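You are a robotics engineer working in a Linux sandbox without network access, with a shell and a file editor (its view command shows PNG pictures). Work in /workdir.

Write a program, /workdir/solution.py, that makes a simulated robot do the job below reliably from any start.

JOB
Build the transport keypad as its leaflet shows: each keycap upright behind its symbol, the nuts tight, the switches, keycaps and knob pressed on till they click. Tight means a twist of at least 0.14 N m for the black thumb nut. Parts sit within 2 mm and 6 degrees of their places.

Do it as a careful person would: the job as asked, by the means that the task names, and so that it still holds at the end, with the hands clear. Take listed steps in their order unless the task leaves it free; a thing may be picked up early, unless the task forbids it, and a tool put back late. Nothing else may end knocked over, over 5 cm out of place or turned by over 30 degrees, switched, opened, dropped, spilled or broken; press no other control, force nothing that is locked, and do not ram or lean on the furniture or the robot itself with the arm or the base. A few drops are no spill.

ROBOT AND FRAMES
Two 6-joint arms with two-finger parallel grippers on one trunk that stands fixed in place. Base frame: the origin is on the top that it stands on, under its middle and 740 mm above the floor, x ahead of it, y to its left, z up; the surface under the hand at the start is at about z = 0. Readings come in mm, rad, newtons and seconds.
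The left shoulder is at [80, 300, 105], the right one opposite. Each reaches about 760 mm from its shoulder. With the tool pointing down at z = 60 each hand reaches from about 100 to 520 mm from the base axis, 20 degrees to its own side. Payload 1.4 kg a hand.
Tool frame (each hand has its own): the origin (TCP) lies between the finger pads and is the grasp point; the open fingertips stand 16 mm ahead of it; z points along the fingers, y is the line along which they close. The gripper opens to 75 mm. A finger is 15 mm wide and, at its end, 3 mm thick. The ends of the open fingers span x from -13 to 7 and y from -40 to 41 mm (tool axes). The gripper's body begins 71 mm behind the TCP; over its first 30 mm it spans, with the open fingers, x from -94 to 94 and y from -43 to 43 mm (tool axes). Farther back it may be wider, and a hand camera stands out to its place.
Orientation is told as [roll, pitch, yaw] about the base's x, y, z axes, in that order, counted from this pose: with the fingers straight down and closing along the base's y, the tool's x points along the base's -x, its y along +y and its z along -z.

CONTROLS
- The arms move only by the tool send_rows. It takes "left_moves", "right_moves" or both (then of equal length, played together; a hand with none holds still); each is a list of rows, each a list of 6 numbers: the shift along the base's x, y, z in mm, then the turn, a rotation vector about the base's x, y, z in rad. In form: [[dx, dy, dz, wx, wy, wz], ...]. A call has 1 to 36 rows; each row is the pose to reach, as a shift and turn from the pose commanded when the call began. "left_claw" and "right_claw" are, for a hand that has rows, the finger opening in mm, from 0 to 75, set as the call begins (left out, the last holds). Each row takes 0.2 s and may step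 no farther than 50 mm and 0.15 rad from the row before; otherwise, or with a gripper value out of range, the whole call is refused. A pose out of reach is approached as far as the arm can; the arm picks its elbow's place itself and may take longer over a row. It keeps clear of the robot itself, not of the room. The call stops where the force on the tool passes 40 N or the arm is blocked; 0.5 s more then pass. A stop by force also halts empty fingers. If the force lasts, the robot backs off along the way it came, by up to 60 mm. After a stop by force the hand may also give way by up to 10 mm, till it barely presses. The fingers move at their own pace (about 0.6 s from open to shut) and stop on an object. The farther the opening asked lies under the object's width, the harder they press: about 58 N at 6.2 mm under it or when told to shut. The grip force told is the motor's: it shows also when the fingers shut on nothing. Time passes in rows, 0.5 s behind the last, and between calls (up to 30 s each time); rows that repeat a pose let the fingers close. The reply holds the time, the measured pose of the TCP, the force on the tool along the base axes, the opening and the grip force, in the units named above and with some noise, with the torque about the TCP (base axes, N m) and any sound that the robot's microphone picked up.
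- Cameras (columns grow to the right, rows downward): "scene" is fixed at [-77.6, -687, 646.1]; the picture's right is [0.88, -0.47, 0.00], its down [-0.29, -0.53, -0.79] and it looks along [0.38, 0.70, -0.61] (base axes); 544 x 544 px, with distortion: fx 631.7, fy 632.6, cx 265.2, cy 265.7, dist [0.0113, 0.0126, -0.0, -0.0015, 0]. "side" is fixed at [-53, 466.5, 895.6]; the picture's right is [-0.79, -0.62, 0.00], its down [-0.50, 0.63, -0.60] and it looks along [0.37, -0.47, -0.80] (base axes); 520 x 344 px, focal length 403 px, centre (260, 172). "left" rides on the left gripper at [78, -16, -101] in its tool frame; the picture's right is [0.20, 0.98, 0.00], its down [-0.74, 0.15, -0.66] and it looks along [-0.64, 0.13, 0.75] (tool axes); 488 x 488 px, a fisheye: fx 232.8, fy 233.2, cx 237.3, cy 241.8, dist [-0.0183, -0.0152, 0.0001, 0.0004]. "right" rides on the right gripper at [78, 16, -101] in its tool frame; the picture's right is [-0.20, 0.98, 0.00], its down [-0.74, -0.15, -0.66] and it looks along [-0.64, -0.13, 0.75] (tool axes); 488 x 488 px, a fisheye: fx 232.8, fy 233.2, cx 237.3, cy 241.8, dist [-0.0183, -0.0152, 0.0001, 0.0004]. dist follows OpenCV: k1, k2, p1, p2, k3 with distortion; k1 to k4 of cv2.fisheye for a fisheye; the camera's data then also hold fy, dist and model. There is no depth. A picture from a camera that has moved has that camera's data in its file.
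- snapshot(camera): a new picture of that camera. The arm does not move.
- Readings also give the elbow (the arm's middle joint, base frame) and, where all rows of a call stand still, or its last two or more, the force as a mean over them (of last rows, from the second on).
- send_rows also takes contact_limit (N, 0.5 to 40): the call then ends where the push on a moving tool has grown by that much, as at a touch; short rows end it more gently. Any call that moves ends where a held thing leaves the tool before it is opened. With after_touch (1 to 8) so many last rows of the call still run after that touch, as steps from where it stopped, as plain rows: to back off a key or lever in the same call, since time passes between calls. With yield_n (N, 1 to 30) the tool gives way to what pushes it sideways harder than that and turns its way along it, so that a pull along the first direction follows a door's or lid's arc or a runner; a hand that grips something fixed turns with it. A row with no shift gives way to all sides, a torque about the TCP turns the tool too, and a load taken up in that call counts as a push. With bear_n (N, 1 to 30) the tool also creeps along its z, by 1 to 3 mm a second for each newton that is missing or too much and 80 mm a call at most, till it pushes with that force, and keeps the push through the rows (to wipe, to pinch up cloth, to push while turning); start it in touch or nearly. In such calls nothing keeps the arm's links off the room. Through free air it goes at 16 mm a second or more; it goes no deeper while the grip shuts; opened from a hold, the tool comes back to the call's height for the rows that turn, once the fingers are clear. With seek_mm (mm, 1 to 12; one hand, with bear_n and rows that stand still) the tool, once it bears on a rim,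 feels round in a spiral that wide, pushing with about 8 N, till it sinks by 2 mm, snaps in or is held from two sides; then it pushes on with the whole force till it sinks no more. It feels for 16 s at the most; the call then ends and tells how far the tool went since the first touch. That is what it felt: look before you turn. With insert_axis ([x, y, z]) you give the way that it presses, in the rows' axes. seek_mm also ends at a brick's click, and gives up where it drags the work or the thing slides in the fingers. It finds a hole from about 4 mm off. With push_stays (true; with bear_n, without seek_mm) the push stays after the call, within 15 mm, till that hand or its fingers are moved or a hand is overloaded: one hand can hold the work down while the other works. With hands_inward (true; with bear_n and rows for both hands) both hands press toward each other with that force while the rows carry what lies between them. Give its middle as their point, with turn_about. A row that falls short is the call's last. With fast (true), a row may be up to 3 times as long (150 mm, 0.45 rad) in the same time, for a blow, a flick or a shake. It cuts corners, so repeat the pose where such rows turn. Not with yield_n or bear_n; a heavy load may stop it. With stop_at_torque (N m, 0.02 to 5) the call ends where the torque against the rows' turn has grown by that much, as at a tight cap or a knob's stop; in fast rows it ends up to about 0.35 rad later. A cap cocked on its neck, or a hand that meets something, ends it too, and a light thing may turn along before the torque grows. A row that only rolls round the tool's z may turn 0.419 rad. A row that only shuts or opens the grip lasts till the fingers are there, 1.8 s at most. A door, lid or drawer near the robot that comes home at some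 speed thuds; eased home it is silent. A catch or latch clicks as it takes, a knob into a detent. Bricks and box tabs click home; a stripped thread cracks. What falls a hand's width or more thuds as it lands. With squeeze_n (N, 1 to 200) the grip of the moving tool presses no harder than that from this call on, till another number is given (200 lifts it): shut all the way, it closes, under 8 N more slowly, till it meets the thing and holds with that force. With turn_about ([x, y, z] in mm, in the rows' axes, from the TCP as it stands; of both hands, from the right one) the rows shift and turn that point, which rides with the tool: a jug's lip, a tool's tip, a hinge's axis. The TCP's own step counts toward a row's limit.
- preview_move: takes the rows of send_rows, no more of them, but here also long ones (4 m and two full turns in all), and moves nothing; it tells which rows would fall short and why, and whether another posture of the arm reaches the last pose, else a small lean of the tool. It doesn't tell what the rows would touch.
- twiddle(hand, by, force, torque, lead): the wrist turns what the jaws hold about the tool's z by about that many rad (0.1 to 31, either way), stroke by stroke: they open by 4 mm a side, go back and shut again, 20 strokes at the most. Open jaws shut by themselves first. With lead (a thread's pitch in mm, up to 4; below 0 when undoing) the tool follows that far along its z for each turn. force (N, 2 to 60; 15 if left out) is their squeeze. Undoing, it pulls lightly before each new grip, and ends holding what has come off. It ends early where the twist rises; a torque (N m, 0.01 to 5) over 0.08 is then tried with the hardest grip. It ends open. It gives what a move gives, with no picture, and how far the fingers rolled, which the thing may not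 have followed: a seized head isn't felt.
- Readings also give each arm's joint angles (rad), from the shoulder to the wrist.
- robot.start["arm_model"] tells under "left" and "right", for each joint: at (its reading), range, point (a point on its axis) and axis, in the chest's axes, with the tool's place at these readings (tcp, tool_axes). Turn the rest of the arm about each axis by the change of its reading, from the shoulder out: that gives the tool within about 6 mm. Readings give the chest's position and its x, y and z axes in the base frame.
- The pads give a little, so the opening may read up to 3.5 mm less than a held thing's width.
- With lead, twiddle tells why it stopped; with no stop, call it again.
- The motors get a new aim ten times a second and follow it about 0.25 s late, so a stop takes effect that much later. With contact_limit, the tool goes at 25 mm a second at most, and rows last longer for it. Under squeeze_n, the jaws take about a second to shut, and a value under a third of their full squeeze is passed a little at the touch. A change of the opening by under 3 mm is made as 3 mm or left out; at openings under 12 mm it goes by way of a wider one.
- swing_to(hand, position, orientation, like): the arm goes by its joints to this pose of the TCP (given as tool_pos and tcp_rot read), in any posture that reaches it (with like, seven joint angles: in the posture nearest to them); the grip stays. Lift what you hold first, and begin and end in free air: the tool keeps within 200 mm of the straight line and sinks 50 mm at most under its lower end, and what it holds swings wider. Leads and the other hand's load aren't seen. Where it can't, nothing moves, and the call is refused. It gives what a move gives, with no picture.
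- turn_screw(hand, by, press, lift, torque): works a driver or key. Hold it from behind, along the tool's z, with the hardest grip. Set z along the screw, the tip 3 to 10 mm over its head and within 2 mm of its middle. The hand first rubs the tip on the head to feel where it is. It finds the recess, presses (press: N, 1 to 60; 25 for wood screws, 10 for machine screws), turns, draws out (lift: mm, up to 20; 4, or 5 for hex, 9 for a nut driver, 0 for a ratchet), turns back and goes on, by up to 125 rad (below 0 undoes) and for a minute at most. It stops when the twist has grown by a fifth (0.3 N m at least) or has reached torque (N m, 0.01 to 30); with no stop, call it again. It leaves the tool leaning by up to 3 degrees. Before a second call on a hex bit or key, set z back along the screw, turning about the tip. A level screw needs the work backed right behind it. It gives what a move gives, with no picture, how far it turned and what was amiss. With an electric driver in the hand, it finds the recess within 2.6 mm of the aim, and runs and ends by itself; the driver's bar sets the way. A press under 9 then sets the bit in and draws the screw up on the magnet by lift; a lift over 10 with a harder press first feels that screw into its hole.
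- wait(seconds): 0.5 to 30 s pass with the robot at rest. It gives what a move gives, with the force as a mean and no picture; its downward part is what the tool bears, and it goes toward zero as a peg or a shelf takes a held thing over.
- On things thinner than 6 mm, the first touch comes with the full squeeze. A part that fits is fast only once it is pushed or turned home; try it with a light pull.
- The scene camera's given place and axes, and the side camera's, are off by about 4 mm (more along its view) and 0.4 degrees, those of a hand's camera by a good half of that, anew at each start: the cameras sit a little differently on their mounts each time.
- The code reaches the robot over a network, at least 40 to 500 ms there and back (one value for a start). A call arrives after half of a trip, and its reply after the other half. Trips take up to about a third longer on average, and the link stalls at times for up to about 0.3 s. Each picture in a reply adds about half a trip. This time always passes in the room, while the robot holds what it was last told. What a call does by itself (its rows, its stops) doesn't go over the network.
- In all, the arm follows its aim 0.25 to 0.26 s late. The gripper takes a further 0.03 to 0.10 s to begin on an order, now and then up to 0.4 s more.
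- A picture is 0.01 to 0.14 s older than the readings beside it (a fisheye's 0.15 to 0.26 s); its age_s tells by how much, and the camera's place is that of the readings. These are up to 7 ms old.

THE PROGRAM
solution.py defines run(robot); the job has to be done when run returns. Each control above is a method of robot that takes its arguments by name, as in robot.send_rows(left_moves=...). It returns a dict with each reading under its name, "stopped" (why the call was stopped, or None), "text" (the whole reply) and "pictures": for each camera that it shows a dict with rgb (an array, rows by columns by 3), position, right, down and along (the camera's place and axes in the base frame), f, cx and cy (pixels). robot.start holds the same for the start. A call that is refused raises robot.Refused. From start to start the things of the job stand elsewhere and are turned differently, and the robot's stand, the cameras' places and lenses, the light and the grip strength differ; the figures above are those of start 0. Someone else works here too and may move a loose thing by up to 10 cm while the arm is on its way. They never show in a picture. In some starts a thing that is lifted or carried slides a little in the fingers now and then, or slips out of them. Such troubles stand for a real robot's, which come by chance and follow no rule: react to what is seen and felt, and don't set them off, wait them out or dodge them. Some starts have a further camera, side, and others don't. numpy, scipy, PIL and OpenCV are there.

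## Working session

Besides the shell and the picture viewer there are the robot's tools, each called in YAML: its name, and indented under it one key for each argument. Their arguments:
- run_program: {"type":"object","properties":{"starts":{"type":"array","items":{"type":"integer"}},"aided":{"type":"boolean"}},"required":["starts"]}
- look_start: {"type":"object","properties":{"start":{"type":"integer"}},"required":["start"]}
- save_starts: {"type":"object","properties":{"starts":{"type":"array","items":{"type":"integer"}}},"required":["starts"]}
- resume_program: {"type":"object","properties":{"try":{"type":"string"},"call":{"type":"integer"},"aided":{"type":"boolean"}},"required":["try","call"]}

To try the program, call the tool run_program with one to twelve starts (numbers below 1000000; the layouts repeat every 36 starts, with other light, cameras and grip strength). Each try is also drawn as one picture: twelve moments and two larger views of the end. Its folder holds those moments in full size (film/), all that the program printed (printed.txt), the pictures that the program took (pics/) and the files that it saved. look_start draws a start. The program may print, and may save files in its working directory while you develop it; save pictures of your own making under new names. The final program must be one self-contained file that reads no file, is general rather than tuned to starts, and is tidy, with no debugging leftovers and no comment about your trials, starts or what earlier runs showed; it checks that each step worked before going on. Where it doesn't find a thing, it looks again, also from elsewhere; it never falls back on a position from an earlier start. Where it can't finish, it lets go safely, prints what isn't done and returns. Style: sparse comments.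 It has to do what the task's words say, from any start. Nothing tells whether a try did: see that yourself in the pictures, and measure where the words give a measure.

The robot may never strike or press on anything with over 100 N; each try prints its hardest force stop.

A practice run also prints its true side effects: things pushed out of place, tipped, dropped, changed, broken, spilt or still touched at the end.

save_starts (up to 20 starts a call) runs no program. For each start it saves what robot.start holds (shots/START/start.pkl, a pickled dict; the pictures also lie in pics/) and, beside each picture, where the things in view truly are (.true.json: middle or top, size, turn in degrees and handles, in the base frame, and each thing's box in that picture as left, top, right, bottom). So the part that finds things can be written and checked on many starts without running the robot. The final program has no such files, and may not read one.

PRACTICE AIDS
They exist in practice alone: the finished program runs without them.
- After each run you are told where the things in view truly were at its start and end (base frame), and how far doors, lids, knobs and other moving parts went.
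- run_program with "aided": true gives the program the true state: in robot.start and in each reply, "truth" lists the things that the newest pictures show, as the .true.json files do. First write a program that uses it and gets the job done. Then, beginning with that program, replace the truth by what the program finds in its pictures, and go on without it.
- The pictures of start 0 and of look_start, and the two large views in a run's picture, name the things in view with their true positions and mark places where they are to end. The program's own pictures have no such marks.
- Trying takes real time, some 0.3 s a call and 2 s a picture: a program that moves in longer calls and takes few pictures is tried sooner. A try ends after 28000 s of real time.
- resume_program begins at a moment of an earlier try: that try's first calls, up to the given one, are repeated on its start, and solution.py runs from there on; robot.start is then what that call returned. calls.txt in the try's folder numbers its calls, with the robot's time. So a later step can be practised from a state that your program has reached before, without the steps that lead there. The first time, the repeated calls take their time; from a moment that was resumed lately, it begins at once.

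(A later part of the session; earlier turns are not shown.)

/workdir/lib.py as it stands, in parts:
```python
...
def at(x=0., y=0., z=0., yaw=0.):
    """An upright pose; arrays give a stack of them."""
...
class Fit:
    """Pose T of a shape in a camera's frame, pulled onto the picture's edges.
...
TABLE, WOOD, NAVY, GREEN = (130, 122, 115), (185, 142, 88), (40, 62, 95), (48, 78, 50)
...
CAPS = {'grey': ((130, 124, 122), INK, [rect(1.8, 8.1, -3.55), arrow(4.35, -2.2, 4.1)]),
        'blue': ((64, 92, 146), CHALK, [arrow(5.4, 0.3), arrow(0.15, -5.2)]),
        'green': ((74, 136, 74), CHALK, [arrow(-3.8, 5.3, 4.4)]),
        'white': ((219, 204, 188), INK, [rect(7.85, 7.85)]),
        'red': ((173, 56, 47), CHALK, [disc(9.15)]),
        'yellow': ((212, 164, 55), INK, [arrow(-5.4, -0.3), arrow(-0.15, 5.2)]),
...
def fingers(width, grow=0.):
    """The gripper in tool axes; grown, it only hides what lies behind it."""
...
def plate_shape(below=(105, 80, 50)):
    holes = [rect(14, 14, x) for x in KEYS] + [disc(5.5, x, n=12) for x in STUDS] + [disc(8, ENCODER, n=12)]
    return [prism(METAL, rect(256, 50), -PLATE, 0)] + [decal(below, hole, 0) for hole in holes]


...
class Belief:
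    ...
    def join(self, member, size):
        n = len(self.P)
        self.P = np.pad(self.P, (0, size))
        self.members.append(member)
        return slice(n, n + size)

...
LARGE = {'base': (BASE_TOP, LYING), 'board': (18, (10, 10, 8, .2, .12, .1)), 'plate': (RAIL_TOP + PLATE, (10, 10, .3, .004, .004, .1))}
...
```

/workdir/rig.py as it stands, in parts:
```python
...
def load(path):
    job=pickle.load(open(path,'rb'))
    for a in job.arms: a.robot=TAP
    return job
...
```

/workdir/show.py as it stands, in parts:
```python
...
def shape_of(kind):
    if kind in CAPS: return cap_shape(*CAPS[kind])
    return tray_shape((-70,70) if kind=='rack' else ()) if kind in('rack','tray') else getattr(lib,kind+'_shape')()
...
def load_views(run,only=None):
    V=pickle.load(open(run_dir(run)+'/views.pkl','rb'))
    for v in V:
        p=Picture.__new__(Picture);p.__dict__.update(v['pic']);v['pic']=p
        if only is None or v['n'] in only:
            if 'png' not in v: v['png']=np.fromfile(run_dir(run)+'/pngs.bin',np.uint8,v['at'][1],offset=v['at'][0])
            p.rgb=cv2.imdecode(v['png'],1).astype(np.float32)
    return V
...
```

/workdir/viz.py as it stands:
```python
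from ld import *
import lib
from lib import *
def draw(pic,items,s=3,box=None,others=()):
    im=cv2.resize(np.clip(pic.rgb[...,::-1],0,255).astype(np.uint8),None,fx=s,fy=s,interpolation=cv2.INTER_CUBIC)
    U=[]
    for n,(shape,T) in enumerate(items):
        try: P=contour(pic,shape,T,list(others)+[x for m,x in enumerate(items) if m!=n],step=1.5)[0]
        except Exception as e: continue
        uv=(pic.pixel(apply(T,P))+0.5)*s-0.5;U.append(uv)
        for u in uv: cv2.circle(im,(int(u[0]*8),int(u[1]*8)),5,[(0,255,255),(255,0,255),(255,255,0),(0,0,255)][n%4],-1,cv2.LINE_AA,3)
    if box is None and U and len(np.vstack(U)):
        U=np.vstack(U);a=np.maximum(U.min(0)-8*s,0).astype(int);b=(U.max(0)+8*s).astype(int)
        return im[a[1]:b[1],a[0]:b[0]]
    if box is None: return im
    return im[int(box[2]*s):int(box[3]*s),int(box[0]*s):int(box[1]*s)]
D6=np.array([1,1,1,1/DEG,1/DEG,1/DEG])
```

```bash
cd /workdir; cat ev.py; cat > t55.py <<'E'
import rig
from rig import *
import glob,json,re
def truth(st):
    T={}
    for f in glob.glob(f'/workdir/shots/{st%36}/pics/*.true.json'):
        for t in json.load(open(f))['things']: T[(t['name'],tuple(t['centre']))]=t
    return list(T.values())
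from show import load_views
for d in sorted(glob.glob('runs/02[145]_start*')):
    st=int(d.split('start')[1]);run=int(d[5:8]);TT=truth(st)
    V=load_views(f'{run}:{st}',[]);log=pickle.load(open(d+'/calls.pkl','rb'))
    out=[]
    v=[v for v in V if v['n']<40][-1]
    for kinds in (('switch',),tuple(CAPS)):
        D=[]
        for k,T in v['all']:
            if k in kinds:
                p=(v['C']@T)[:2,3];c=[np.array(t['centre'][:2]) for t in TT if k in t['name'] and 'plate' not in t['name']]
                if c: D.append(min((p-x for x in c),key=norm))
        out.append(np.median(D,0).round(0) if D else None)
    print(st,st%36,*out,(out[0]-out[1]) if out[0] is not None and out[1] is not None else '')
E
python3 t55.py
```

```text
# ev.py RUN : what the survey found against the truth, less a common shift per arm
from viz import *
import sys,glob,re
from t12 import truth
def compare(st,found):
    T=truth(st%36);rows=[]
    for kind,P in found:
        if P is None: rows.append((kind,None));continue
        c=[x for x in T if kind in x['name'].split() and (kind!='switch' or x['size'][0]<30) and (kind!='board' or 'circ' in x['name'])]
        if not c: continue
        p=apply(P,(0,0,7.7*(kind=='board')))[:2];x=min(c,key=lambda x:norm(np.array(x['centre'][:2])-p))
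        n={'white':4,'red':4,'purple':2,'switch':4}.get(kind,1)
        rows.append((kind,p-x['centre'][:2],wrap(yaw_of(P)-x['yaw']*DEG,2*np.pi/n)/DEG*(kind!='nut'),tilt_of(P)/DEG-x['tilt']))
    out=[];sh={}
    left=lambda k:k in('switch','board','plate')
    for s in(1,0): sh[s]=np.median([r[1] for r in rows if r[1] is not None and left(r[0])==s] or [(0,0)],0)
    for r in rows:
        if r[1] is None: out.append(r[0]+' MISSING');continue
        d=min(norm(r[1]-sh[s]) for s in((0,1) if r[0]=='base' else (int(left(r[0])),)))
        if d>4+3*(r[0]=='base') or abs(r[2])>4 or abs(r[3])>2: out.append('%s d%.0f y%.0f t%.0f'%(r[0],d,r[2],r[3]))
    return 'shift L%s R%s %s'%(sh[1].round(),sh[0].round(),out)
if __name__=='__main__':
  for d in sorted(glob.glob('runs/%03d_*'%int(sys.argv[1]))):
    st=int(d.split('start')[1]);found=[];txt=open(d+'/out.txt').read()
    for m in re.finditer(r'END (\w+) (None|\[.*?\])',txt):
        found.append((m[1],None if m[2]=='None' else twist(np.array(m[2][1:-1].split(),float)/D6)))
    print(st,st%36,compare(st,found),re.findall(r'cpu\d+',txt)[-1],re.findall(r'place (.*)',txt))
288 0 [ 1. -0.] [ 1. -2.] [0. 2.]
289 1 [-14.   4.] [2. 1.] [-16.   3.]
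290 2 [ 1. -1.] [-3. -6.] [4. 5.]
292 4 [ 3. -4.] [-9. -3.] [12. -1.]
293 5 [-5.  1.] [-1.  1.] [-4.  0.]
296 8 [-23.  -7.] [-16.  -2.] [-7. -5.]
297 9 [-4.  0.] [11. -2.] [-15.   2.]
298 10 [-7.  1.] [5. 3.] [-12.  -2.]
299 11 [-10.  -1.] [-5. -0.] [-5. -1.]
301 13 [-7. -1.] [-11.   0.] [ 4. -1.]
302 14 [-1. -2.] [-2. -1.] [ 1. -1.]
314 26 [-3. -1.] [3. 1.] [-6. -2.]
327 3 [ 2. -1.] [ 1. -2.] [1. 1.]
330 6 [-7.  1.] [6. 7.] [-13.  -6.]
331 7 [-4. -2.] [-4. -0.] [ 0. -2.]
336 12 [ 12. -10.] [ -5. -11.] [17.  1.]
363 3 [ 2. -2.] [ 0. -1.] [ 2. -1.]
366 6 [-3.  5.] [6. 5.] [-9.  0.]
367 7 [-4. -2.] [-4. -1.] [ 0. -1.]
372 12 [2. 1.] [ -1. -19.] [ 3. 20.]
375 15 [-6. -1.] [-3.  1.] [-3. -2.]
376 16 [5. 4.] [ 0. -1.] [5. 5.]
377 17 [-5.  2.] [-1.  3.] [-4. -1.]
378 18 [-20.   3.] [-8.  5.] [-12.  -2.]
381 21 [-3.  4.] [10.  7.] [-13.  -3.]
384 24 [ 6. -0.] [-11.  -1.] [17.  1.]
387 27 [-1. -6.] [-11.  -1.] [10. -5.]
393 33 [8. 0.] [-11.   3.] [19. -3.]
```

```bash
cd /workdir; cat > t56.py <<'E'
import rig
from rig import *
from show import load_views,shape_of
for st in (384,393,376,363,367,387,372):
    V=load_views(f'25:{st}',[]);ns=[v['n'] for v in V if any(d[0] in LARGE for d in v['drawn'])]
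    ns=ns[:30]+ns[30::5];R={k:[] for k in LARGE}
    for v in load_views(f'25:{st}',ns):
        if v['n'] not in ns or not hasattr(v['pic'],'rgb'): continue
        for kind in LARGE:
            d=[d for d in v['drawn'] if d[0]==kind]
            if not d or d[-1][2]<.42 or v['held']==kind: continue
            T=d[-1][1];others=[(fingers(v['width'],1.2),inv(v['lens']))]+[(shape_of(k),Z) for k,Z in v['all'] if k!=kind]
            shape=shape_of(kind) if kind!='plate' or v['n']<125 else plate_shape((55,52,35))
            F=[Fit(v['pic'],shape,T@at(x),(3,1,.5,.005,.005,.005),others,TABLE,(3,2,2)) for x in(0,-23,23)]
            m=[f.count*f.score for f in F];R[kind].append((round(max(m[1:])/(m[0]+1e-9),2),v['n']))
    for k,r in R.items():
        print(st,k,len(r),'med %.2f'%np.median([x[0] for x in r]),' '.join('%.2f@%d'%x for x in sorted(r)[::-1][:9]))
E
python3 t56.py
```

```text
384 base 18 med 0.39 1.47@153 1.47@136 1.42@132 1.40@134 0.73@122 0.68@105 0.64@107 0.60@2 0.47@95
384 board 10 med 0.23 1.14@174 0.30@65 0.30@63 0.26@95 0.24@29 0.23@35 0.21@27 0.21@25 0.20@33
384 plate 10 med 0.76 1.75@156 1.34@160 1.19@174 0.82@31 0.78@122 0.74@99 0.72@97 0.72@25 0.65@27
393 base 19 med 0.29 4.22@40 1.81@167 1.61@230 1.09@344 0.54@126 0.42@111 0.40@4 0.34@109 0.31@22
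393 board 11 med 0.31 1.14@374 0.38@35 0.33@102 0.31@96 0.31@73 0.31@71 0.30@33 0.30@27 0.29@100
393 plate 7 med 0.76 1.25@374 1.06@230 0.78@29 0.76@27 0.71@128 0.67@25 0.48@31
376 base 32 med 0.33 1.35@819 1.04@693 0.97@623 0.93@131 0.81@129 0.80@143 0.65@118 0.54@520 0.53@472
376 board 11 med 0.30 0.96@856 0.83@27 0.78@875 0.55@29 0.36@41 0.30@33 0.28@85 0.28@31 0.27@87
376 plate 23 med 0.69 1.64@837 1.32@875 1.31@788 1.29@856 1.21@798 1.15@693 1.11@623 0.83@143 0.81@31
363 base 34 med 0.50 1.05@77 1.02@108 0.85@865 0.83@726 0.77@120 0.77@106 0.76@1002 0.76@92 0.70@794
363 board 9 med 0.25 0.37@65 0.37@33 0.36@92 0.36@63 0.25@35 0.25@27 0.23@31 0.23@25 0.20@29
363 plate 19 med 0.68 1.03@1002 0.85@865 0.85@633 0.85@557 0.80@120 0.78@726 0.77@1139 0.71@96 0.70@925
367 base 30 med 0.70 0.94@108 0.87@694 0.87@110 0.85@82 0.83@98 0.82@560 0.80@756 0.78@267 0.77@164
367 board 9 med 0.35 0.48@31 0.40@33 0.39@25 0.36@69 0.35@27 0.34@98 0.31@71 0.30@35 0.29@29
367 plate 24 med 0.76 0.99@560 0.98@756 0.90@364 0.89@319 0.85@31 0.83@812 0.82@694 0.77@192 0.77@174
387 base 26 med 0.52 1.01@90 0.91@638 0.79@265 0.77@505 0.77@193 0.73@438 0.73@125 0.70@127 0.68@143
387 board 12 med 0.30 0.63@748 0.38@115 0.35@78 0.35@76 0.35@74 0.31@35 0.29@33 0.29@27 0.26@25
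387 plate 20 med 0.76 1.10@638 0.94@505 0.92@193 0.91@265 0.83@438 0.81@748 0.81@33 0.79@143 0.76@119
372 base 34 med 0.61 1.04@113 0.88@844 0.81@916 0.81@111 0.81@77 0.76@127 0.74@594 0.74@94 0.73@513
372 board 8 med 0.36 0.62@976 0.43@67 0.39@65 0.38@94 0.34@35 0.33@33 0.27@27 0.27@25
372 plate 23 med 0.79 1.15@844 1.05@916 0.92@594 0.89@316 0.89@174 0.88@269 0.88@183 0.87@227 0.86@164
```

```bash
cd /workdir && wc -l src/*.py && cat src/a_geo.py src/a_zdev.py src/b_kin.py src/c_cam.py
```

```text
  104 src/a_geo.py
    4 src/a_zdev.py
   41 src/b_kin.py
  243 src/c_cam.py
   96 src/d_parts.py
  166 src/e_map.py
  167 src/f_arm.py
  247 src/g_see.py
  299 src/h_plan.py
  375 src/i_job.py
 1742 total
"""Builds the transport keypad: circuit board, switch plate, nuts, switches, keycaps, knob."""
import contextlib
import copy
import itertools
from functools import cached_property

import cv2
import numpy as np
from numpy.linalg import inv
from scipy import ndimage
from scipy.spatial.transform import Rotation

# ---------------------------------------------------------------- geometry

DOWN = np.diag([-1., 1., -1.])
DEG = np.pi / 180


def rx(a):
    c, s = np.cos(a), np.sin(a)
    return np.array([[1, 0, 0], [0, c, -s], [0, s, c]])


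def ry(a):
    c, s = np.cos(a), np.sin(a)
    return np.array([[c, 0, s], [0, 1, 0], [-s, 0, c]])


def rz(a):
    c, s = np.cos(a), np.sin(a)
    return np.array([[c, -s, 0], [s, c, 0], [0, 0, 1]])


def se3(R, p):
    T = np.eye(4)
    T[:3, :3], T[:3, 3] = R, p
    return T


def at(x=0., y=0., z=0., yaw=0.):
    """An upright pose; arrays give a stack of them."""
    T = np.zeros(np.broadcast(x, y, z, yaw).shape + (4, 4)) + np.eye(4)
    T[..., 0, 0] = T[..., 1, 1] = np.cos(yaw)
    T[..., 0, 1], T[..., 1, 0] = -np.sin(yaw), np.sin(yaw)
    T[..., 0, 3], T[..., 1, 3], T[..., 2, 3] = x, y, z
    return T


def down(x=0., y=0., z=0., yaw=0.):
    return at(x, y, z, yaw) @ se3(DOWN, (0, 0, 0))


def up(T, height):
    return at(z=height) @ T


def apply(T, P):
    P = np.asarray(P, float)
    return P @ np.swapaxes(T[..., :3, :3], -1, -2) + (T[..., None, :3, 3] if P.ndim > 1 else T[..., :3, 3])


def turn(w):
    return Rotation.from_rotvec(np.array(w, float)).as_matrix()


def rotvec(R):
    return Rotation.from_matrix(R).as_rotvec()


def twist(v):
    return se3(turn(v[3:6]), v[:3])


def untwist(T):
    return np.r_[T[:3, 3], rotvec(T[:3, :3])]


def yaw_of(T):
    return np.arctan2(T[..., 1, 0], T[..., 0, 0])


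def tilt_of(T):
    return np.arccos(np.clip(abs(T[..., 2, 2]), 0, 1))


def wrap(a, period=2 * np.pi):
    return (a + period / 2) % period - period / 2


def norm(v):
    return np.linalg.norm(v, axis=-1)


def unit(v):
    return v / (norm(v)[..., None] + 1e-12)


def carry(T):
    """Takes a small motion given in the axes T is placed in to T's own axes."""
    R, A = T[:3, :3].T, np.zeros((6, 6))
    A[:3, :3] = A[3:, 3:] = R
    A[:3, 3:] = R @ np.cross(np.eye(3), T[:3, 3]).T
    return A



def note(*words):
    pass

# ---------------------------------------------------------------- arm kinematics

FEET = {'left': np.array([60., 300., 105.]), 'right': np.array([60., -300., 105.])}
UPPER, FORE, CRANK = 264., np.hypot(245, 60), np.arctan2(60, 245)
WRIST = np.array([-44, 0, -166.25])
AXES = (2, 1, 1, 1, 0, 2)
LOW = np.array([-1.9, -1.45, 0.42, -1.48, -1.4, -1.98])
HIGH = np.array([1.9, 1.95, 3.0, 1.48, 1.4, 1.98])
STIFFNESS = np.array([80, 80, 80, 10, 10, 10]) * 1000.


def forward(foot, q):
    """The frames of the six joints and of the tool."""
    frames = [foot @ at(yaw=q[0])]
    for R, p in ((ry(q[1]), (20, 0, 0)), (ry(q[2] - np.pi / 2), (0, 0, UPPER)), (ry(q[3] - np.pi / 2), (245, 0, 60)),
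                 (rx(q[4]), (0, 0, -74)), (rz(q[5]), (0, 0, 0)), (DOWN, WRIST)):
        frames.append(frames[-1] @ se3(R, p))
    return frames


def inverse(hand, T):
    """Joint angles for tool poses; one out of reach gives angles beyond the limits."""
    x, y, z = np.moveaxis(apply(T, WRIST) - FEET[hand], -1, 0)
    swing = np.arctan2(y, x)
    M = at(yaw=-swing)[..., :3, :3] @ T[..., :3, :3] @ DOWN
    pitch, lean, roll = np.arctan2(M[..., 0, 2], M[..., 2, 2]), np.arcsin(-M[..., 1, 2]), np.arctan2(M[..., 1, 0], M[..., 1, 1])
    out, high = np.hypot(x, y) + 74 * np.sin(pitch) - 20, z + 74 * np.cos(pitch)
    span = np.hypot(out, high)
    bend = np.arccos(np.clip((UPPER ** 2 + FORE ** 2 - span ** 2) / (2 * UPPER * FORE), -1, 1))
    lift = np.arctan2(out, high) - np.arccos(np.clip((UPPER ** 2 + span ** 2 - FORE ** 2) / (2 * UPPER * span), -1, 1))
    elbow = np.pi - bend + CRANK
    return np.stack([swing, lift, elbow, pitch + np.pi - lift - elbow, lean, roll], -1)


def loaded(hand, T, force):
    """The pose to aim at so that the soft joints push straight down with force at T."""
    foot, q = at(*FEET[hand]), inverse(hand, T)
    moments = [np.cross((T - F)[:3, 3], (0, 0, -force)) @ F[:3, a] for F, a in zip(forward(foot, q), AXES)]
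    return forward(foot, q + moments / STIFFNESS)[-1]

# ---------------------------------------------------------------- cameras and shapes

class Picture:
    def __init__(self, data):
        self.rgb = np.asarray(data['rgb'])[..., :3].astype(np.float32)
        self.f = np.array([data['f'], data.get('fy', data['f'])])
        self.c = np.array([data['cx'], data['cy']])
        self.model, self.k = data.get('model'), data.get('dist')
        u, _, vt = np.linalg.svd(np.array([data['right'], data['down'], data['along']]).T)
        self.T = se3(u @ vt, data['position'])

    def pixel(self, P):
        P = np.asarray(P, float)
        if self.model == 'fisheye':
            r = np.hypot(P[..., 0], P[..., 1]) + 1e-9
            t = np.arctan2(r, P[..., 2])
            return P[..., :2] * (t * self.bulge(t) / r)[..., None] * self.f + self.c
        m = P[..., :2] / np.maximum(P[..., 2:], 1e-3)
        if self.model:
            k1, k2, p1, p2, k3 = self.k
            x, y = m[..., 0], m[..., 1]
            s = np.minimum(x * x + y * y, 2)
            g = 1 + s * (k1 + s * (k2 + s * k3))
            m = np.stack([x * g + 2 * p1 * x * y + p2 * (s + 2 * x * x),
                          y * g + p1 * (s + 2 * y * y) + 2 * p2 * x * y], -1)
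        return m * self.f + self.c

    def bulge(self, t):
        s, k = np.minimum(t * t, 2.5), self.k
        return 1 + s * (k[0] + s * (k[1] + s * (k[2] + s * k[3])))

    def ray(self, uv):
        m = (np.asarray(uv, float) - self.c) / self.f
        if self.model != 'fisheye':
            v = np.concatenate([m, np.ones_like(m[..., :1])], -1)
            for _ in range(3):
                v[..., :2] += (uv - self.pixel(v)) / self.f
            return unit(v)
        t = d = norm(m) + 1e-9
        for _ in range(6):
            t = d / self.bulge(t)
        return np.concatenate([m * (np.sin(t) / d)[..., None], np.cos(t)[..., None]], -1)

    def inside(self, uv, margin=3):
        h, w = self.rgb.shape[:2]
        ok = (uv > margin).all(-1) & (uv < np.array([w, h]) - 1 - margin).all(-1)
        if self.model == 'fisheye':
            ok &= norm(uv - self.c) < RIM - margin
        return ok

    @cached_property
    def gradient(self):
        soft = cv2.GaussianBlur(self.rgb, (0, 0), 0.7)
        level = cv2.GaussianBlur(self.rgb, (0, 0), 4) + 30
        return [cv2.Sobel(soft, -1, 1 - a, a, scale=1 / 8) / level for a in (0, 1)]

    def sample(self, uv, image=None):
        uv = np.ascontiguousarray(uv, np.float32)
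        return cv2.remap(self.rgb if image is None else image, uv[..., 0], uv[..., 1], cv2.INTER_LINEAR)


RIM = 244
ANY = (np.nan,) * 3
HIDDEN = (-1., -1., -1.)


def rect(w, d, x=0., y=0., cut=0.):
    a, b = w / 2, d / 2
    if not cut:
        return np.array([(a, -b), (a, b), (-a, b), (-a, -b)]) + (x, y)
    return np.array([(a - cut, -b), (a, cut - b), (a, b - cut), (a - cut, b),
                     (cut - a, b), (-a, b - cut), (-a, cut - b), (cut - a, -b)]) + (x, y)


def disc(d, x=0., y=0., n=16):
    a = np.arange(n) * 2 * np.pi / n
    return np.stack([np.cos(a), np.sin(a)], 1) * d / (1 + np.cos(np.pi / n)) + (x, y)


class Solid:
    """A convex body through stacked outlines [(outline, z), ...]."""

    def __init__(self, colour, *rings, side=None, crease=False, weight=1.):
        V = np.array([np.c_[o, np.broadcast_to(z, len(o))] for o, z in rings], float)
        m, n = V.shape[:2]
        nxt, i = np.roll(V, -1, 1), np.arange(n)
        N = unit(np.cross(nxt[:-1] + nxt[1:] - V[:-1] - V[1:], V[1:] + nxt[1:] - V[:-1] - nxt[:-1])).reshape(-1, 3)
        self.N = np.vstack([N, (0, 0, -1), (0, 0, 1)])
        self.d = (self.N @ V.reshape(-1, 3).T).max(1)
        band = [np.full(n, len(N))] + [k * n + i for k in range(m - 1)] + [np.full(n, len(N) + 1)]
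        self.A = np.vstack([V.reshape(-1, 3), V[:-1].reshape(-1, 3)])
        self.B = np.vstack([nxt.reshape(-1, 3), V[1:].reshape(-1, 3)])
        self.F = np.vstack([np.c_[band[k], band[k + 1]] for k in range(m)]
                           + [np.c_[np.roll(b, 1), b] for b in band[1:-1]])
        self.crease = crease & (self.F[:, 1] == len(N) + 1)
        self.colour, self.weight = np.array(colour), weight
        self.colours = self.lit()
        if side is not None:
            self.colours[:-1] = side
        self.centre = V.reshape(-1, 3).mean(0)
        self.radius = norm(V - self.centre).max() + 1e-3

    def lit(self):
        return self.colour * (0.5 + 0.5 * np.clip(self.N[:, 2:], 0, 1))

    def moved(self, T):
        s = copy.copy(self)
        s.A, s.B, s.centre, s.N = apply(T, s.A), apply(T, s.B), apply(T, s.centre), s.N @ T[:3, :3].T
        s.d, s.colours = s.d + s.N @ T[:3, 3], s.lit()
        return s


def prism(colour, outline, z0, z1, **kw):
    return Solid(colour, (outline, z0), (outline, z1), **kw)


def decal(colour, outline, z, **kw):
    return prism(colour, outline, z, z + 0.03, side=colour, **kw)


def cast(scene, rays, ground=ANY):
    """Distance, colour and scene index of what each camera ray meets first."""
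    far = np.full(len(rays), np.inf)
    colour = np.tile(np.array(ground, float), (len(rays), 1))
    owner = np.full(len(rays), -1)
    for index, (shape, T) in enumerate(scene):
        eye, D = inv(T)[:3, 3], rays @ T[:3, :3]
        for s in shape:
            c = s.centre - eye
            k = np.nonzero(c @ c - np.maximum(D @ c, 0) ** 2 < s.radius ** 2)[0]
            if not len(k):
                continue
            slope = D[k] @ s.N.T
            t = (s.d - s.N @ eye) / np.where(abs(slope) < 1e-9, 1e-9, slope)
            enter = np.where(slope <= -1e-9, t, -np.inf)
            face, t0 = enter.argmax(1), enter.max(1)
            hit = (t0 <= np.where(slope > -1e-9, t, np.inf).min(1)) & (t0 > 0) & (t0 < far[k])
            k = k[hit]
            far[k], colour[k], owner[k] = t0[hit], s.colours[face[hit]], index
    return far, colour, owner


def contour(pic, shape, T, others=(), ground=ANY, step=2.5):
    """Visible edge points of a shape: place, picture normal, expected colour step, weight."""
    eye = inv(T)[:3, 3]
    A, B, W, ids = [], [], [], []
    for n, s in enumerate(shape):
        front = (s.N @ eye > s.d)[s.F]
        k = np.nonzero((front[:, 0] != front[:, 1]) | (s.crease & front[:, 1]))[0] if s.weight else []
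        A.append(s.A[k]), B.append(s.B[k]), W.append(np.full(len(k), s.weight)), ids.append(np.c_[[n] * len(k), k])
    A, B, W, ids = np.vstack(A), np.vstack(B), np.concatenate(W), np.vstack(ids)
    length = np.minimum(norm(pic.pixel(apply(T, A)) - pic.pixel(apply(T, B))), 500)
    count = np.where(length > 0.7, np.maximum(np.round(length / step), 1), 0).astype(int)
    e = np.repeat(np.arange(len(A)), count)
    t = (np.arange(len(e)) - np.repeat(np.cumsum(count) - count, count) + 0.5) / count[e]
    P = A[e] + (B - A)[e] * t[:, None]
    Pc = apply(T, P)
    uv = pic.pixel(Pc)
    along = unit(pic.pixel(apply(T, P + 0.1 * unit(B - A)[e])) - uv)
    normal = along[:, ::-1] * (1, -1)
    k = np.nonzero(pic.inside(uv) & (Pc[:, 2] > 0))[0]
    rays = np.vstack([unit(Pc[k]), pic.ray(uv[k] + 0.8 * normal[k]), pic.ray(uv[k] - 0.8 * normal[k])])
    far, colour, _ = cast([(shape, T), *others], rays, ground)
    colour = colour.reshape(3, -1, 3)
    jump = np.log((colour[1] + 20) / (colour[2] + 20))
    seen = (far[:len(k)] > norm(Pc[k]) - 0.5) & ~(colour[1:, :, 0] < 0).any(0) & ~(norm(jump) < 0.15)
    jump = unit(jump - 0.5 * jump.mean(1, keepdims=True))
    k = k[seen]
    weight = (W * np.minimum(length / np.maximum(count, 1) / step, 1))[e]
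    pic.ids = np.c_[ids[e], t][k]
    return P[k], normal[k], jump[seen], weight[k]


def find_edges(pic, uv, normal, jump, reach):
    """Offset along each normal to the best matching edge, and that edge's strength."""
    s = np.arange(-reach - 1.5, reach + 1.51, 0.5)
    line = uv[:, None] + normal[:, None] * s[:, None]
    along = (normal[:, ::-1] * (1, -1))[:, None]
    profile = (pic.sample(line) + pic.sample(line + 0.8 * along) + pic.sample(line - 0.8 * along)) / 3
    profile /= profile.mean(1, keepdims=True) + 30
    g = profile[:, 4:] - profile[:, :-4] + 0.6 * (profile[:, 3:-1] - profile[:, 1:-3])
    s = s[2:-2]
    g = np.where(np.isnan(jump[:, :1]), norm(g), np.einsum('nsc,nc->ns', g, jump))
    peak = (g[:, 1:-1] >= g[:, :-2]) & (g[:, 1:-1] > g[:, 2:]) & pic.inside(line[:, 3:-3], 2)
    merit = np.where(peak, np.sqrt(np.clip(g[:, 1:-1], 0, 1)) * np.exp(-0.7 * (s[1:-1] / reach) ** 2), 0)
    j, i = merit.argmax(1) + 1, np.arange(len(uv))
    a, b, c = g[i, j - 1], g[i, j], g[i, j + 1]
    offset = s[j] + 0.25 * np.clip((a - c) / np.minimum(a - 2 * b + c, -1e-6), -1, 1)
    return offset, np.where(merit.max(1) > 0, b, 0)


def search(pic, shape, T, span, others=(), ground=ANY, grain=1.3):
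    """Slides a shape by up to span in its own plane; gives the best match of its edges and the pose there."""
    P, normal, jump, w = contour(pic, shape, T, others, ground)
    if len(P) < 10:
        return 0., T
    k = slice(None, None, len(P) // 120 + 1)
    P, normal, jump, w = P[k], normal[k], jump[k], w[k]
    uv = pic.pixel(apply(T, P))
    slope = np.stack([pic.pixel(apply(T, P + a)) - uv for a in np.eye(3)[:2]])
    steps = np.minimum(np.ceil(span * np.median(norm(slope), 1) / grain), 25).astype(int)
    grid = np.stack(np.meshgrid(*[np.linspace(-span, span, 2 * n + 1) for n in steps]), -1).reshape(-1, 2)
    U = uv + np.tensordot(grid, slope, 1)
    g = sum(pic.sample(U, pic.gradient[a]) * normal[:, a, None].astype(np.float32) for a in (0, 1))
    match, unknown = np.einsum('mnc,nc->mn', g, jump.astype(np.float32)), np.isnan(jump[:, 0])
    match[:, unknown] = 0.7 * norm(g[:, unknown])
    score = np.tanh(match / 0.05) @ w / w.sum() * (1 - 0.08 * (norm(grid) / span) ** 2)
    return score.max(), T @ at(*grid[score.argmax()])


class Fit:
    """Pose T of a shape in a camera's frame, pulled onto the picture's edges.

    slack is the prior spread of the pose about its first guess, in the shape's axes, as six sigmas or a covariance."""

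    def __init__(self, pic, shape, T, slack, others=(), ground=ANY, reach=(6, 3, 2), start=None):
        prior = np.linalg.inv(covariance(slack))
        self.T, self.score, self.count = T if start is None else start, 0., 0.
        for r in reach:
            P, normal, jump, w = contour(pic, shape, self.T, others, ground)
            if len(P) < 6:
                self.score = self.count = 0.
                return
            uv = pic.pixel(apply(self.T, P))
            offset, strength = find_edges(pic, uv, normal, jump, r)
            goal = (uv * normal).sum(1) + offset
            trust = w * np.clip((strength - 0.06) / 0.25, 0, 1)
            for scale in np.geomspace(r, max(r / 4, 0.5), 4):
                Pc = apply(self.T, P)
                uv = pic.pixel(Pc)
                miss = goal - (uv * normal).sum(1)
                G = np.stack([((pic.pixel(Pc + 0.01 * a) - uv) * normal).sum(1) / 0.01 for a in self.T[:3, :3].T], 1)
                J = np.c_[G, np.cross(P, G)]
                k = trust / (1 + (miss / scale) ** 2) ** 2 / 0.6 ** 2
                self.info = J.T @ (J * k[:, None])
                move = np.linalg.solve(self.info + prior, J.T @ (k * miss) - prior @ untwist(inv(T) @ self.T))
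                self.T = self.T @ twist(move)
        self.pull = (self.info + prior) @ untwist(inv(T) @ self.T)
        self.count = (trust * np.exp(-0.5 * (miss / 0.8) ** 2)).sum()
        self.score = self.count / w.sum()
        self.detail = P, normal, goal, trust, miss, pic.ids
```

```bash
cd /workdir && cat src/d_parts.py src/e_map.py
```

```text
# ---------------------------------------------------------------- the parts

TABLE, WOOD, NAVY, GREEN = (130, 122, 115), (185, 142, 88), (40, 62, 95), (48, 78, 50)
BLACK, METAL = (32, 30, 28), (150, 147, 145)
BRASS, INK, CHALK, RED = (140, 95, 25), (55, 50, 42), (235, 218, 203), (180, 48, 40)
TIP = 16.
KEYS = [-87 + 23 * i for i in range(7)]
STUDS, ENCODER = (-115, 115), 83
BASE_TOP, BOSS_TOP, BOARD_TOP, PLATE_TOP, STUD_TOP = 13, 20.6, 22.3, 27.6, 40
BOARD, SPACER, PLATE, FLANGE, TRAY_TOP, RAIL_TOP = 1.6, 3.7, 1.6, 4.45, 8, 18


def arrow(back, tip, half=4.65):
    return np.array([(back, half), (back, -half), (tip, 0)])[::1 if tip > back else -1]


CAPS = {'grey': ((130, 124, 122), INK, [rect(1.8, 8.1, -3.55), arrow(4.35, -2.2, 4.1)]),
        'blue': ((64, 92, 146), CHALK, [arrow(5.4, 0.3), arrow(0.15, -5.2)]),
        'green': ((74, 136, 74), CHALK, [arrow(-3.8, 5.3, 4.4)]),
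        'white': ((219, 204, 188), INK, [rect(7.85, 7.85)]),
        'red': ((173, 56, 47), CHALK, [disc(9.15)]),
        'yellow': ((212, 164, 55), INK, [arrow(-5.4, -0.3), arrow(-0.15, 5.2)]),
        'purple': ((116, 66, 128), CHALK, [rect(3, 8.6, -2.45), rect(3, 8.6, 2.45)])}


def fingers(width, grow=0.):
    """The gripper in tool axes; grown, it only hides what lies behind it."""
    colour = HIDDEN if grow else (45, 40, 36)
    shape = [prism(HIDDEN, rect(110, 200, -41), -120, -66, weight=0)]
    for side in (1, -1):
        rings = []
        for x0, x1, y0, y1, z in ((-5.3, 6.6, -0.35, 2.35, 14.1), (-28.3, 6.7, 0.3, 6.9, -12.4), (-62, 7.2, 3, 24.6, -56.4)):
            o = rect(x1 - x0 + 2 * grow, y1 - y0 + 2 * grow, (x0 + x1) / 2, (y0 + y1 + width) / 2)
            rings.append((o if side > 0 else (o * (1, -1))[::-1], z + grow))
        shape += [Solid(colour, rings[1], rings[0]), Solid(colour, rings[2], rings[1])]
    return shape


def base_shape():
    wide, narrow = rect(260.5, 74, cut=1.6), rect(257.3, 70.8, cut=1.6)
    shape = [Solid(NAVY, (narrow, 3), (wide, 4.6), (wide, 11.4), (narrow, BASE_TOP))]
    shape += [prism(BLACK, rect(8, 36, x), BASE_TOP, 20) for x in (-60, 0, 60)]
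    for x in STUDS:
        shape += [prism(BRASS, disc(18, x), BASE_TOP, BOSS_TOP, side=(25, 22, 12), crease=True),
                  Solid(ANY, (disc(4.4, x, n=8), BOSS_TOP), (disc(4.4, x, n=8), 39), (disc(2.8, x, n=8), STUD_TOP), weight=0.3)]
    return shape + [decal(cap[0], rect(16, 8.6, x, -30.2), BASE_TOP) for x, cap in zip(KEYS, CAPS.values())]


def board_shape():
    shape = [prism(GREEN, rect(256, 50), -BOARD, 0)]
    shape += [prism(BRASS, disc(6.5, x, y, 8), 0, SPACER, side=(22, 24, 10), crease=True)
              for x in (-115, -52.5, 16.5, 115) for y in (-14, 14)]
    shape += [decal(ANY, disc(6, x, n=12), 0) for x in STUDS] + [decal((25, 35, 28), disc(3.2, x, n=8), 0) for x in KEYS]
    return shape + [prism((120, 115, 110), rect(12, 12, ENCODER), 0, 2.8, side=(20, 30, 20), crease=True),
                    prism(ANY, disc(6, ENCODER, n=8), 2.8, 17, weight=0.3)]


def plate_shape(below=(105, 80, 50)):
    holes = [rect(14, 14, x) for x in KEYS] + [disc(5.5, x, n=12) for x in STUDS] + [disc(8, ENCODER, n=12)]
    return [prism(METAL, rect(256, 50), -PLATE, 0)] + [decal(below, hole, 0) for hole in holes]


def tray_shape(rails):
    shape = [prism(WOOD, rect(308, 268), 0, TRAY_TOP, side=(135, 102, 62))]
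    return shape + [prism(WOOD, rect(146, 8, 74, y), TRAY_TOP, RAIL_TOP, crease=True, weight=0.3) for y in rails]


def nut_shape():
    return [prism(BLACK, disc(14.2), 0, 4.5), prism(BLACK, disc(20.6), 4.5, 12.1)] + [decal((8, 8, 8), disc(5.2, n=8), z) for z in (-0.03, 12.1)]


def switch_shape():
    housing, light = rect(13.8, 13.8), (205, 200, 188)
    return [Solid(BLACK, (rect(8.5, 8.5), 0), (housing, 5), weight=0), prism((60, 52, 42), rect(15.7, 15.7), 5, 6.15, weight=0.5),
            prism(light, housing, 6.15, 10.6, side=(160, 152, 140), crease=True),
            Solid(light, (housing, 10.6), (rect(11.6, 11.6), 11.7), side=light, crease=True),
            prism(RED, rect(6, 6), 11.7, 12.5), prism(RED, rect(3, 3), 12.5, 15.15, weight=0.3)]


def cap_shape(colour, ink, symbol):
    return [Solid(colour, (rect(17.6, 17.6, cut=0.5), 0), (rect(14.75, 14.75, cut=0.5), 10), crease=True),
            decal(0.6 * np.array(colour), rect(4.2, 4.2), -0.03, weight=0.5)] + [decal(ink, o, 10.4) for o in symbol]


def knob_shape():
    return [prism(ANY, disc(30, n=24), 0, 15.7, weight=0.3), decal(ANY, disc(30.8, n=24), 15.8)]


def shaded(shape):
    """A shape as it looks between the fingers, where its top is the darkest face."""
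    shape = [copy.copy(s) for s in shape]
    for s in shape:
        s.colours = s.colour * np.where(s.N[:, 2:] > 0.9, 0.6, 1)
    return shape


# ---------------------------------------------------------------- what is known

FLOOR = (.12, .12, .12, .002, .002, .002)
LYING = (10, 10, .1, .001, .001, .15)
NUDGED, SHOVED = (2, 2, 0, 0, 0, .05), (.4, .4, 0, 0, 0, .004)


class Belief:
    """One Kalman filter over the arms' errors and the poses of all things."""

    def __init__(self):
        self.P, self.members = np.zeros((0, 0)), []

    def join(self, member, size):
        n = len(self.P)
        self.P = np.pad(self.P, (0, size))
        self.members.append(member)
        return slice(n, n + size)

    def reset(self, slot, spread):
        self.P[slot], self.P[:, slot] = 0, 0
        self.loosen(slot, spread)

    def loosen(self, slot, spread):
        self.P[slot, slot] += covariance(spread)

    def update(self, H, info, pull):
        PH = self.P @ H.T
        K = PH @ np.linalg.inv(np.eye(len(H)) + info @ H @ PH)
        self.P -= K @ info @ PH.T
        self.P = (self.P + self.P.T) / 2
        change = K @ pull
        for member in self.members:
            member.shift(change[member.slot])


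def covariance(spread):
    spread = np.asarray(spread, float)
    return np.diag(spread ** 2) if spread.ndim == 1 else spread


class Form:
    """A shape that stands upright and looks the same in so many turns."""

    def __init__(self, shape, turns=1):
        corners = np.vstack([s.A for s in shape])
        self.shape, self.turns, self.size, self.bottom = shape, turns, np.ptp(corners, axis=0), corners[:, 2].min()
        self.quarters = at(yaw=np.arange(max(4 // turns, 1)) * np.pi / 2)


class Thing(Form):
    """A body whose pose T is kept relative to its parent: the table, a hand or another thing.

    play is the spread by which it may shift there unnoticed."""

    def __init__(self, belief, kind, shape):
        super().__init__(shape)
        self.belief, self.kind, self.large = belief, kind, self.size[0] > 100
        self.parent = self.T = self.last = self.play = None
        self.slot = belief.join(self, 6)

    def put(self, T, spread, parent=None, play=NUDGED):
        self.T, self.parent, self.play = T, parent, covariance(play)
        self.belief.reset(self.slot, spread)

    def lose(self):
        self.last, self.T, self.parent = self.pose[:3, 3], None, None

    def loosen(self, spread):
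        self.belief.loosen(self.slot, spread)

    def shift(self, change):
        if self.T is not None:
            self.T = self.T @ twist(change)

    @property
    def known(self):
        return self.T is not None and (not isinstance(self.parent, Thing) or self.parent.known)

    @property
    def pose(self):
        return self.parent.pose @ self.T if self.parent else self.T

    def jacobian(self):
        J = carry(self.T) @ self.parent.jacobian() if self.parent else np.zeros((6, len(self.belief.P)))
        J[:, self.slot] += np.eye(6)
        return J


class Hand:
    """Where a hand and its camera truly are, given the readings.

    The errors are: foot pose, joint offsets, backlash, sag, a local remainder and the camera's mount."""

    SPREAD = np.array([[2, 2, 3, .02, .02, .001], [.03] * 6, [.003] * 6, [.012] * 6,
                       [.3, .3, .3, .003, .003, .003], [2, 2, 3, .006, .006, .006]])

    def __init__(self, belief, name, start):
        self.belief, self.name, self.slot = belief, name, belief.join(self, 36)
        belief.reset(self.slot, self.SPREAD.ravel())
        self.errors, self.play = np.zeros((6, 6)), np.zeros(6)
        self.read = self.reading(start)
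        self.q, self.width = inverse(name, self.read), start[name + '_width']
        self.mount = se3((inv(self.read) @ Picture(start['pictures'][name]).T)[:3, :3], (78, 16 if name == 'right' else -16, -101))

    def reading(self, reply):
        return se3(Rotation.from_euler('xyz', reply[self.name + '_tcp_rot']).as_matrix() @ DOWN, reply[self.name + '_tool_pos'])

    def shift(self, change):
        self.errors += change.reshape(6, 6)

    def follow(self, read):
        """Take a new reading: the backlash follows the joints and the local remainder fades."""
        q = inverse(self.name, read)
        self.play = np.clip(self.play + (q - self.q) / 0.003, -1, 1)
        fresh = 1 - np.exp(-abs(q - self.q).max() / 0.15)
        keep, P = np.sqrt(1 - fresh), self.belief.P
        local = slice(self.slot.start + 24, self.slot.start + 30)
        self.errors[4] *= keep
        P[local] *= keep
        P[:, local] *= keep
        self.belief.loosen(self.slot, (self.SPREAD * np.array([[.01], [.01], [.01], [.01], [1], [0]])).ravel() * np.sqrt(fresh))
        self.read, self.q = read, q

    def chain(self, q):
        foot = at(*FEET[self.name]) @ twist(self.errors[0])
        frames = forward(foot, q)
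        load = (frames[5][:3, 3] + frames[6][:3, 3]) / 2
        moment = np.array([np.cross(load - F[:3, 3], (0, 0, -1)) @ F[:3, a] / 300 for F, a in zip(frames, AXES)])
        frames = forward(foot, q + self.errors[1] + self.errors[2] * self.play + self.errors[3] * moment)
        return foot, frames, moment, frames[6] @ twist(self.errors[4])

    @property
    def pose(self):
        return self.chain(self.q)[-1]

    @property
    def lens(self):
        return self.mount @ twist(self.errors[5])

    def jacobian(self):
        foot, frames, moment, T = self.chain(self.q)
        joints = np.stack([carry(inv(F) @ T)[:, 3 + a] for F, a in zip(frames, AXES)], 1)
        J = np.zeros((6, len(self.belief.P)))
        J[:, self.slot][:, :30] = np.hstack([carry(inv(foot) @ T), joints, joints * self.play, joints * moment, np.eye(6)])
        return J

    def camera_jacobian(self):
        J = carry(self.lens) @ self.jacobian()
        J[:, self.slot][:, 30:] += np.eye(6)
        return J

    def room(self, T):
        """How far the joints are from their limits at true tool poses, in rad."""
        foot = at(*FEET[self.name])
        q = inverse(self.name, foot @ inv(foot @ twist(self.errors[0])) @ T) - self.errors[1]
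        return np.minimum(q - LOW, HIGH - q).min(-1)

    def as_read(self, goal):
        """The reading at which the hand is truly at goal."""
        read = goal
        for _ in range(3):
            read = read @ inv(self.chain(inverse(self.name, read))[-1]) @ goal
        return read
```

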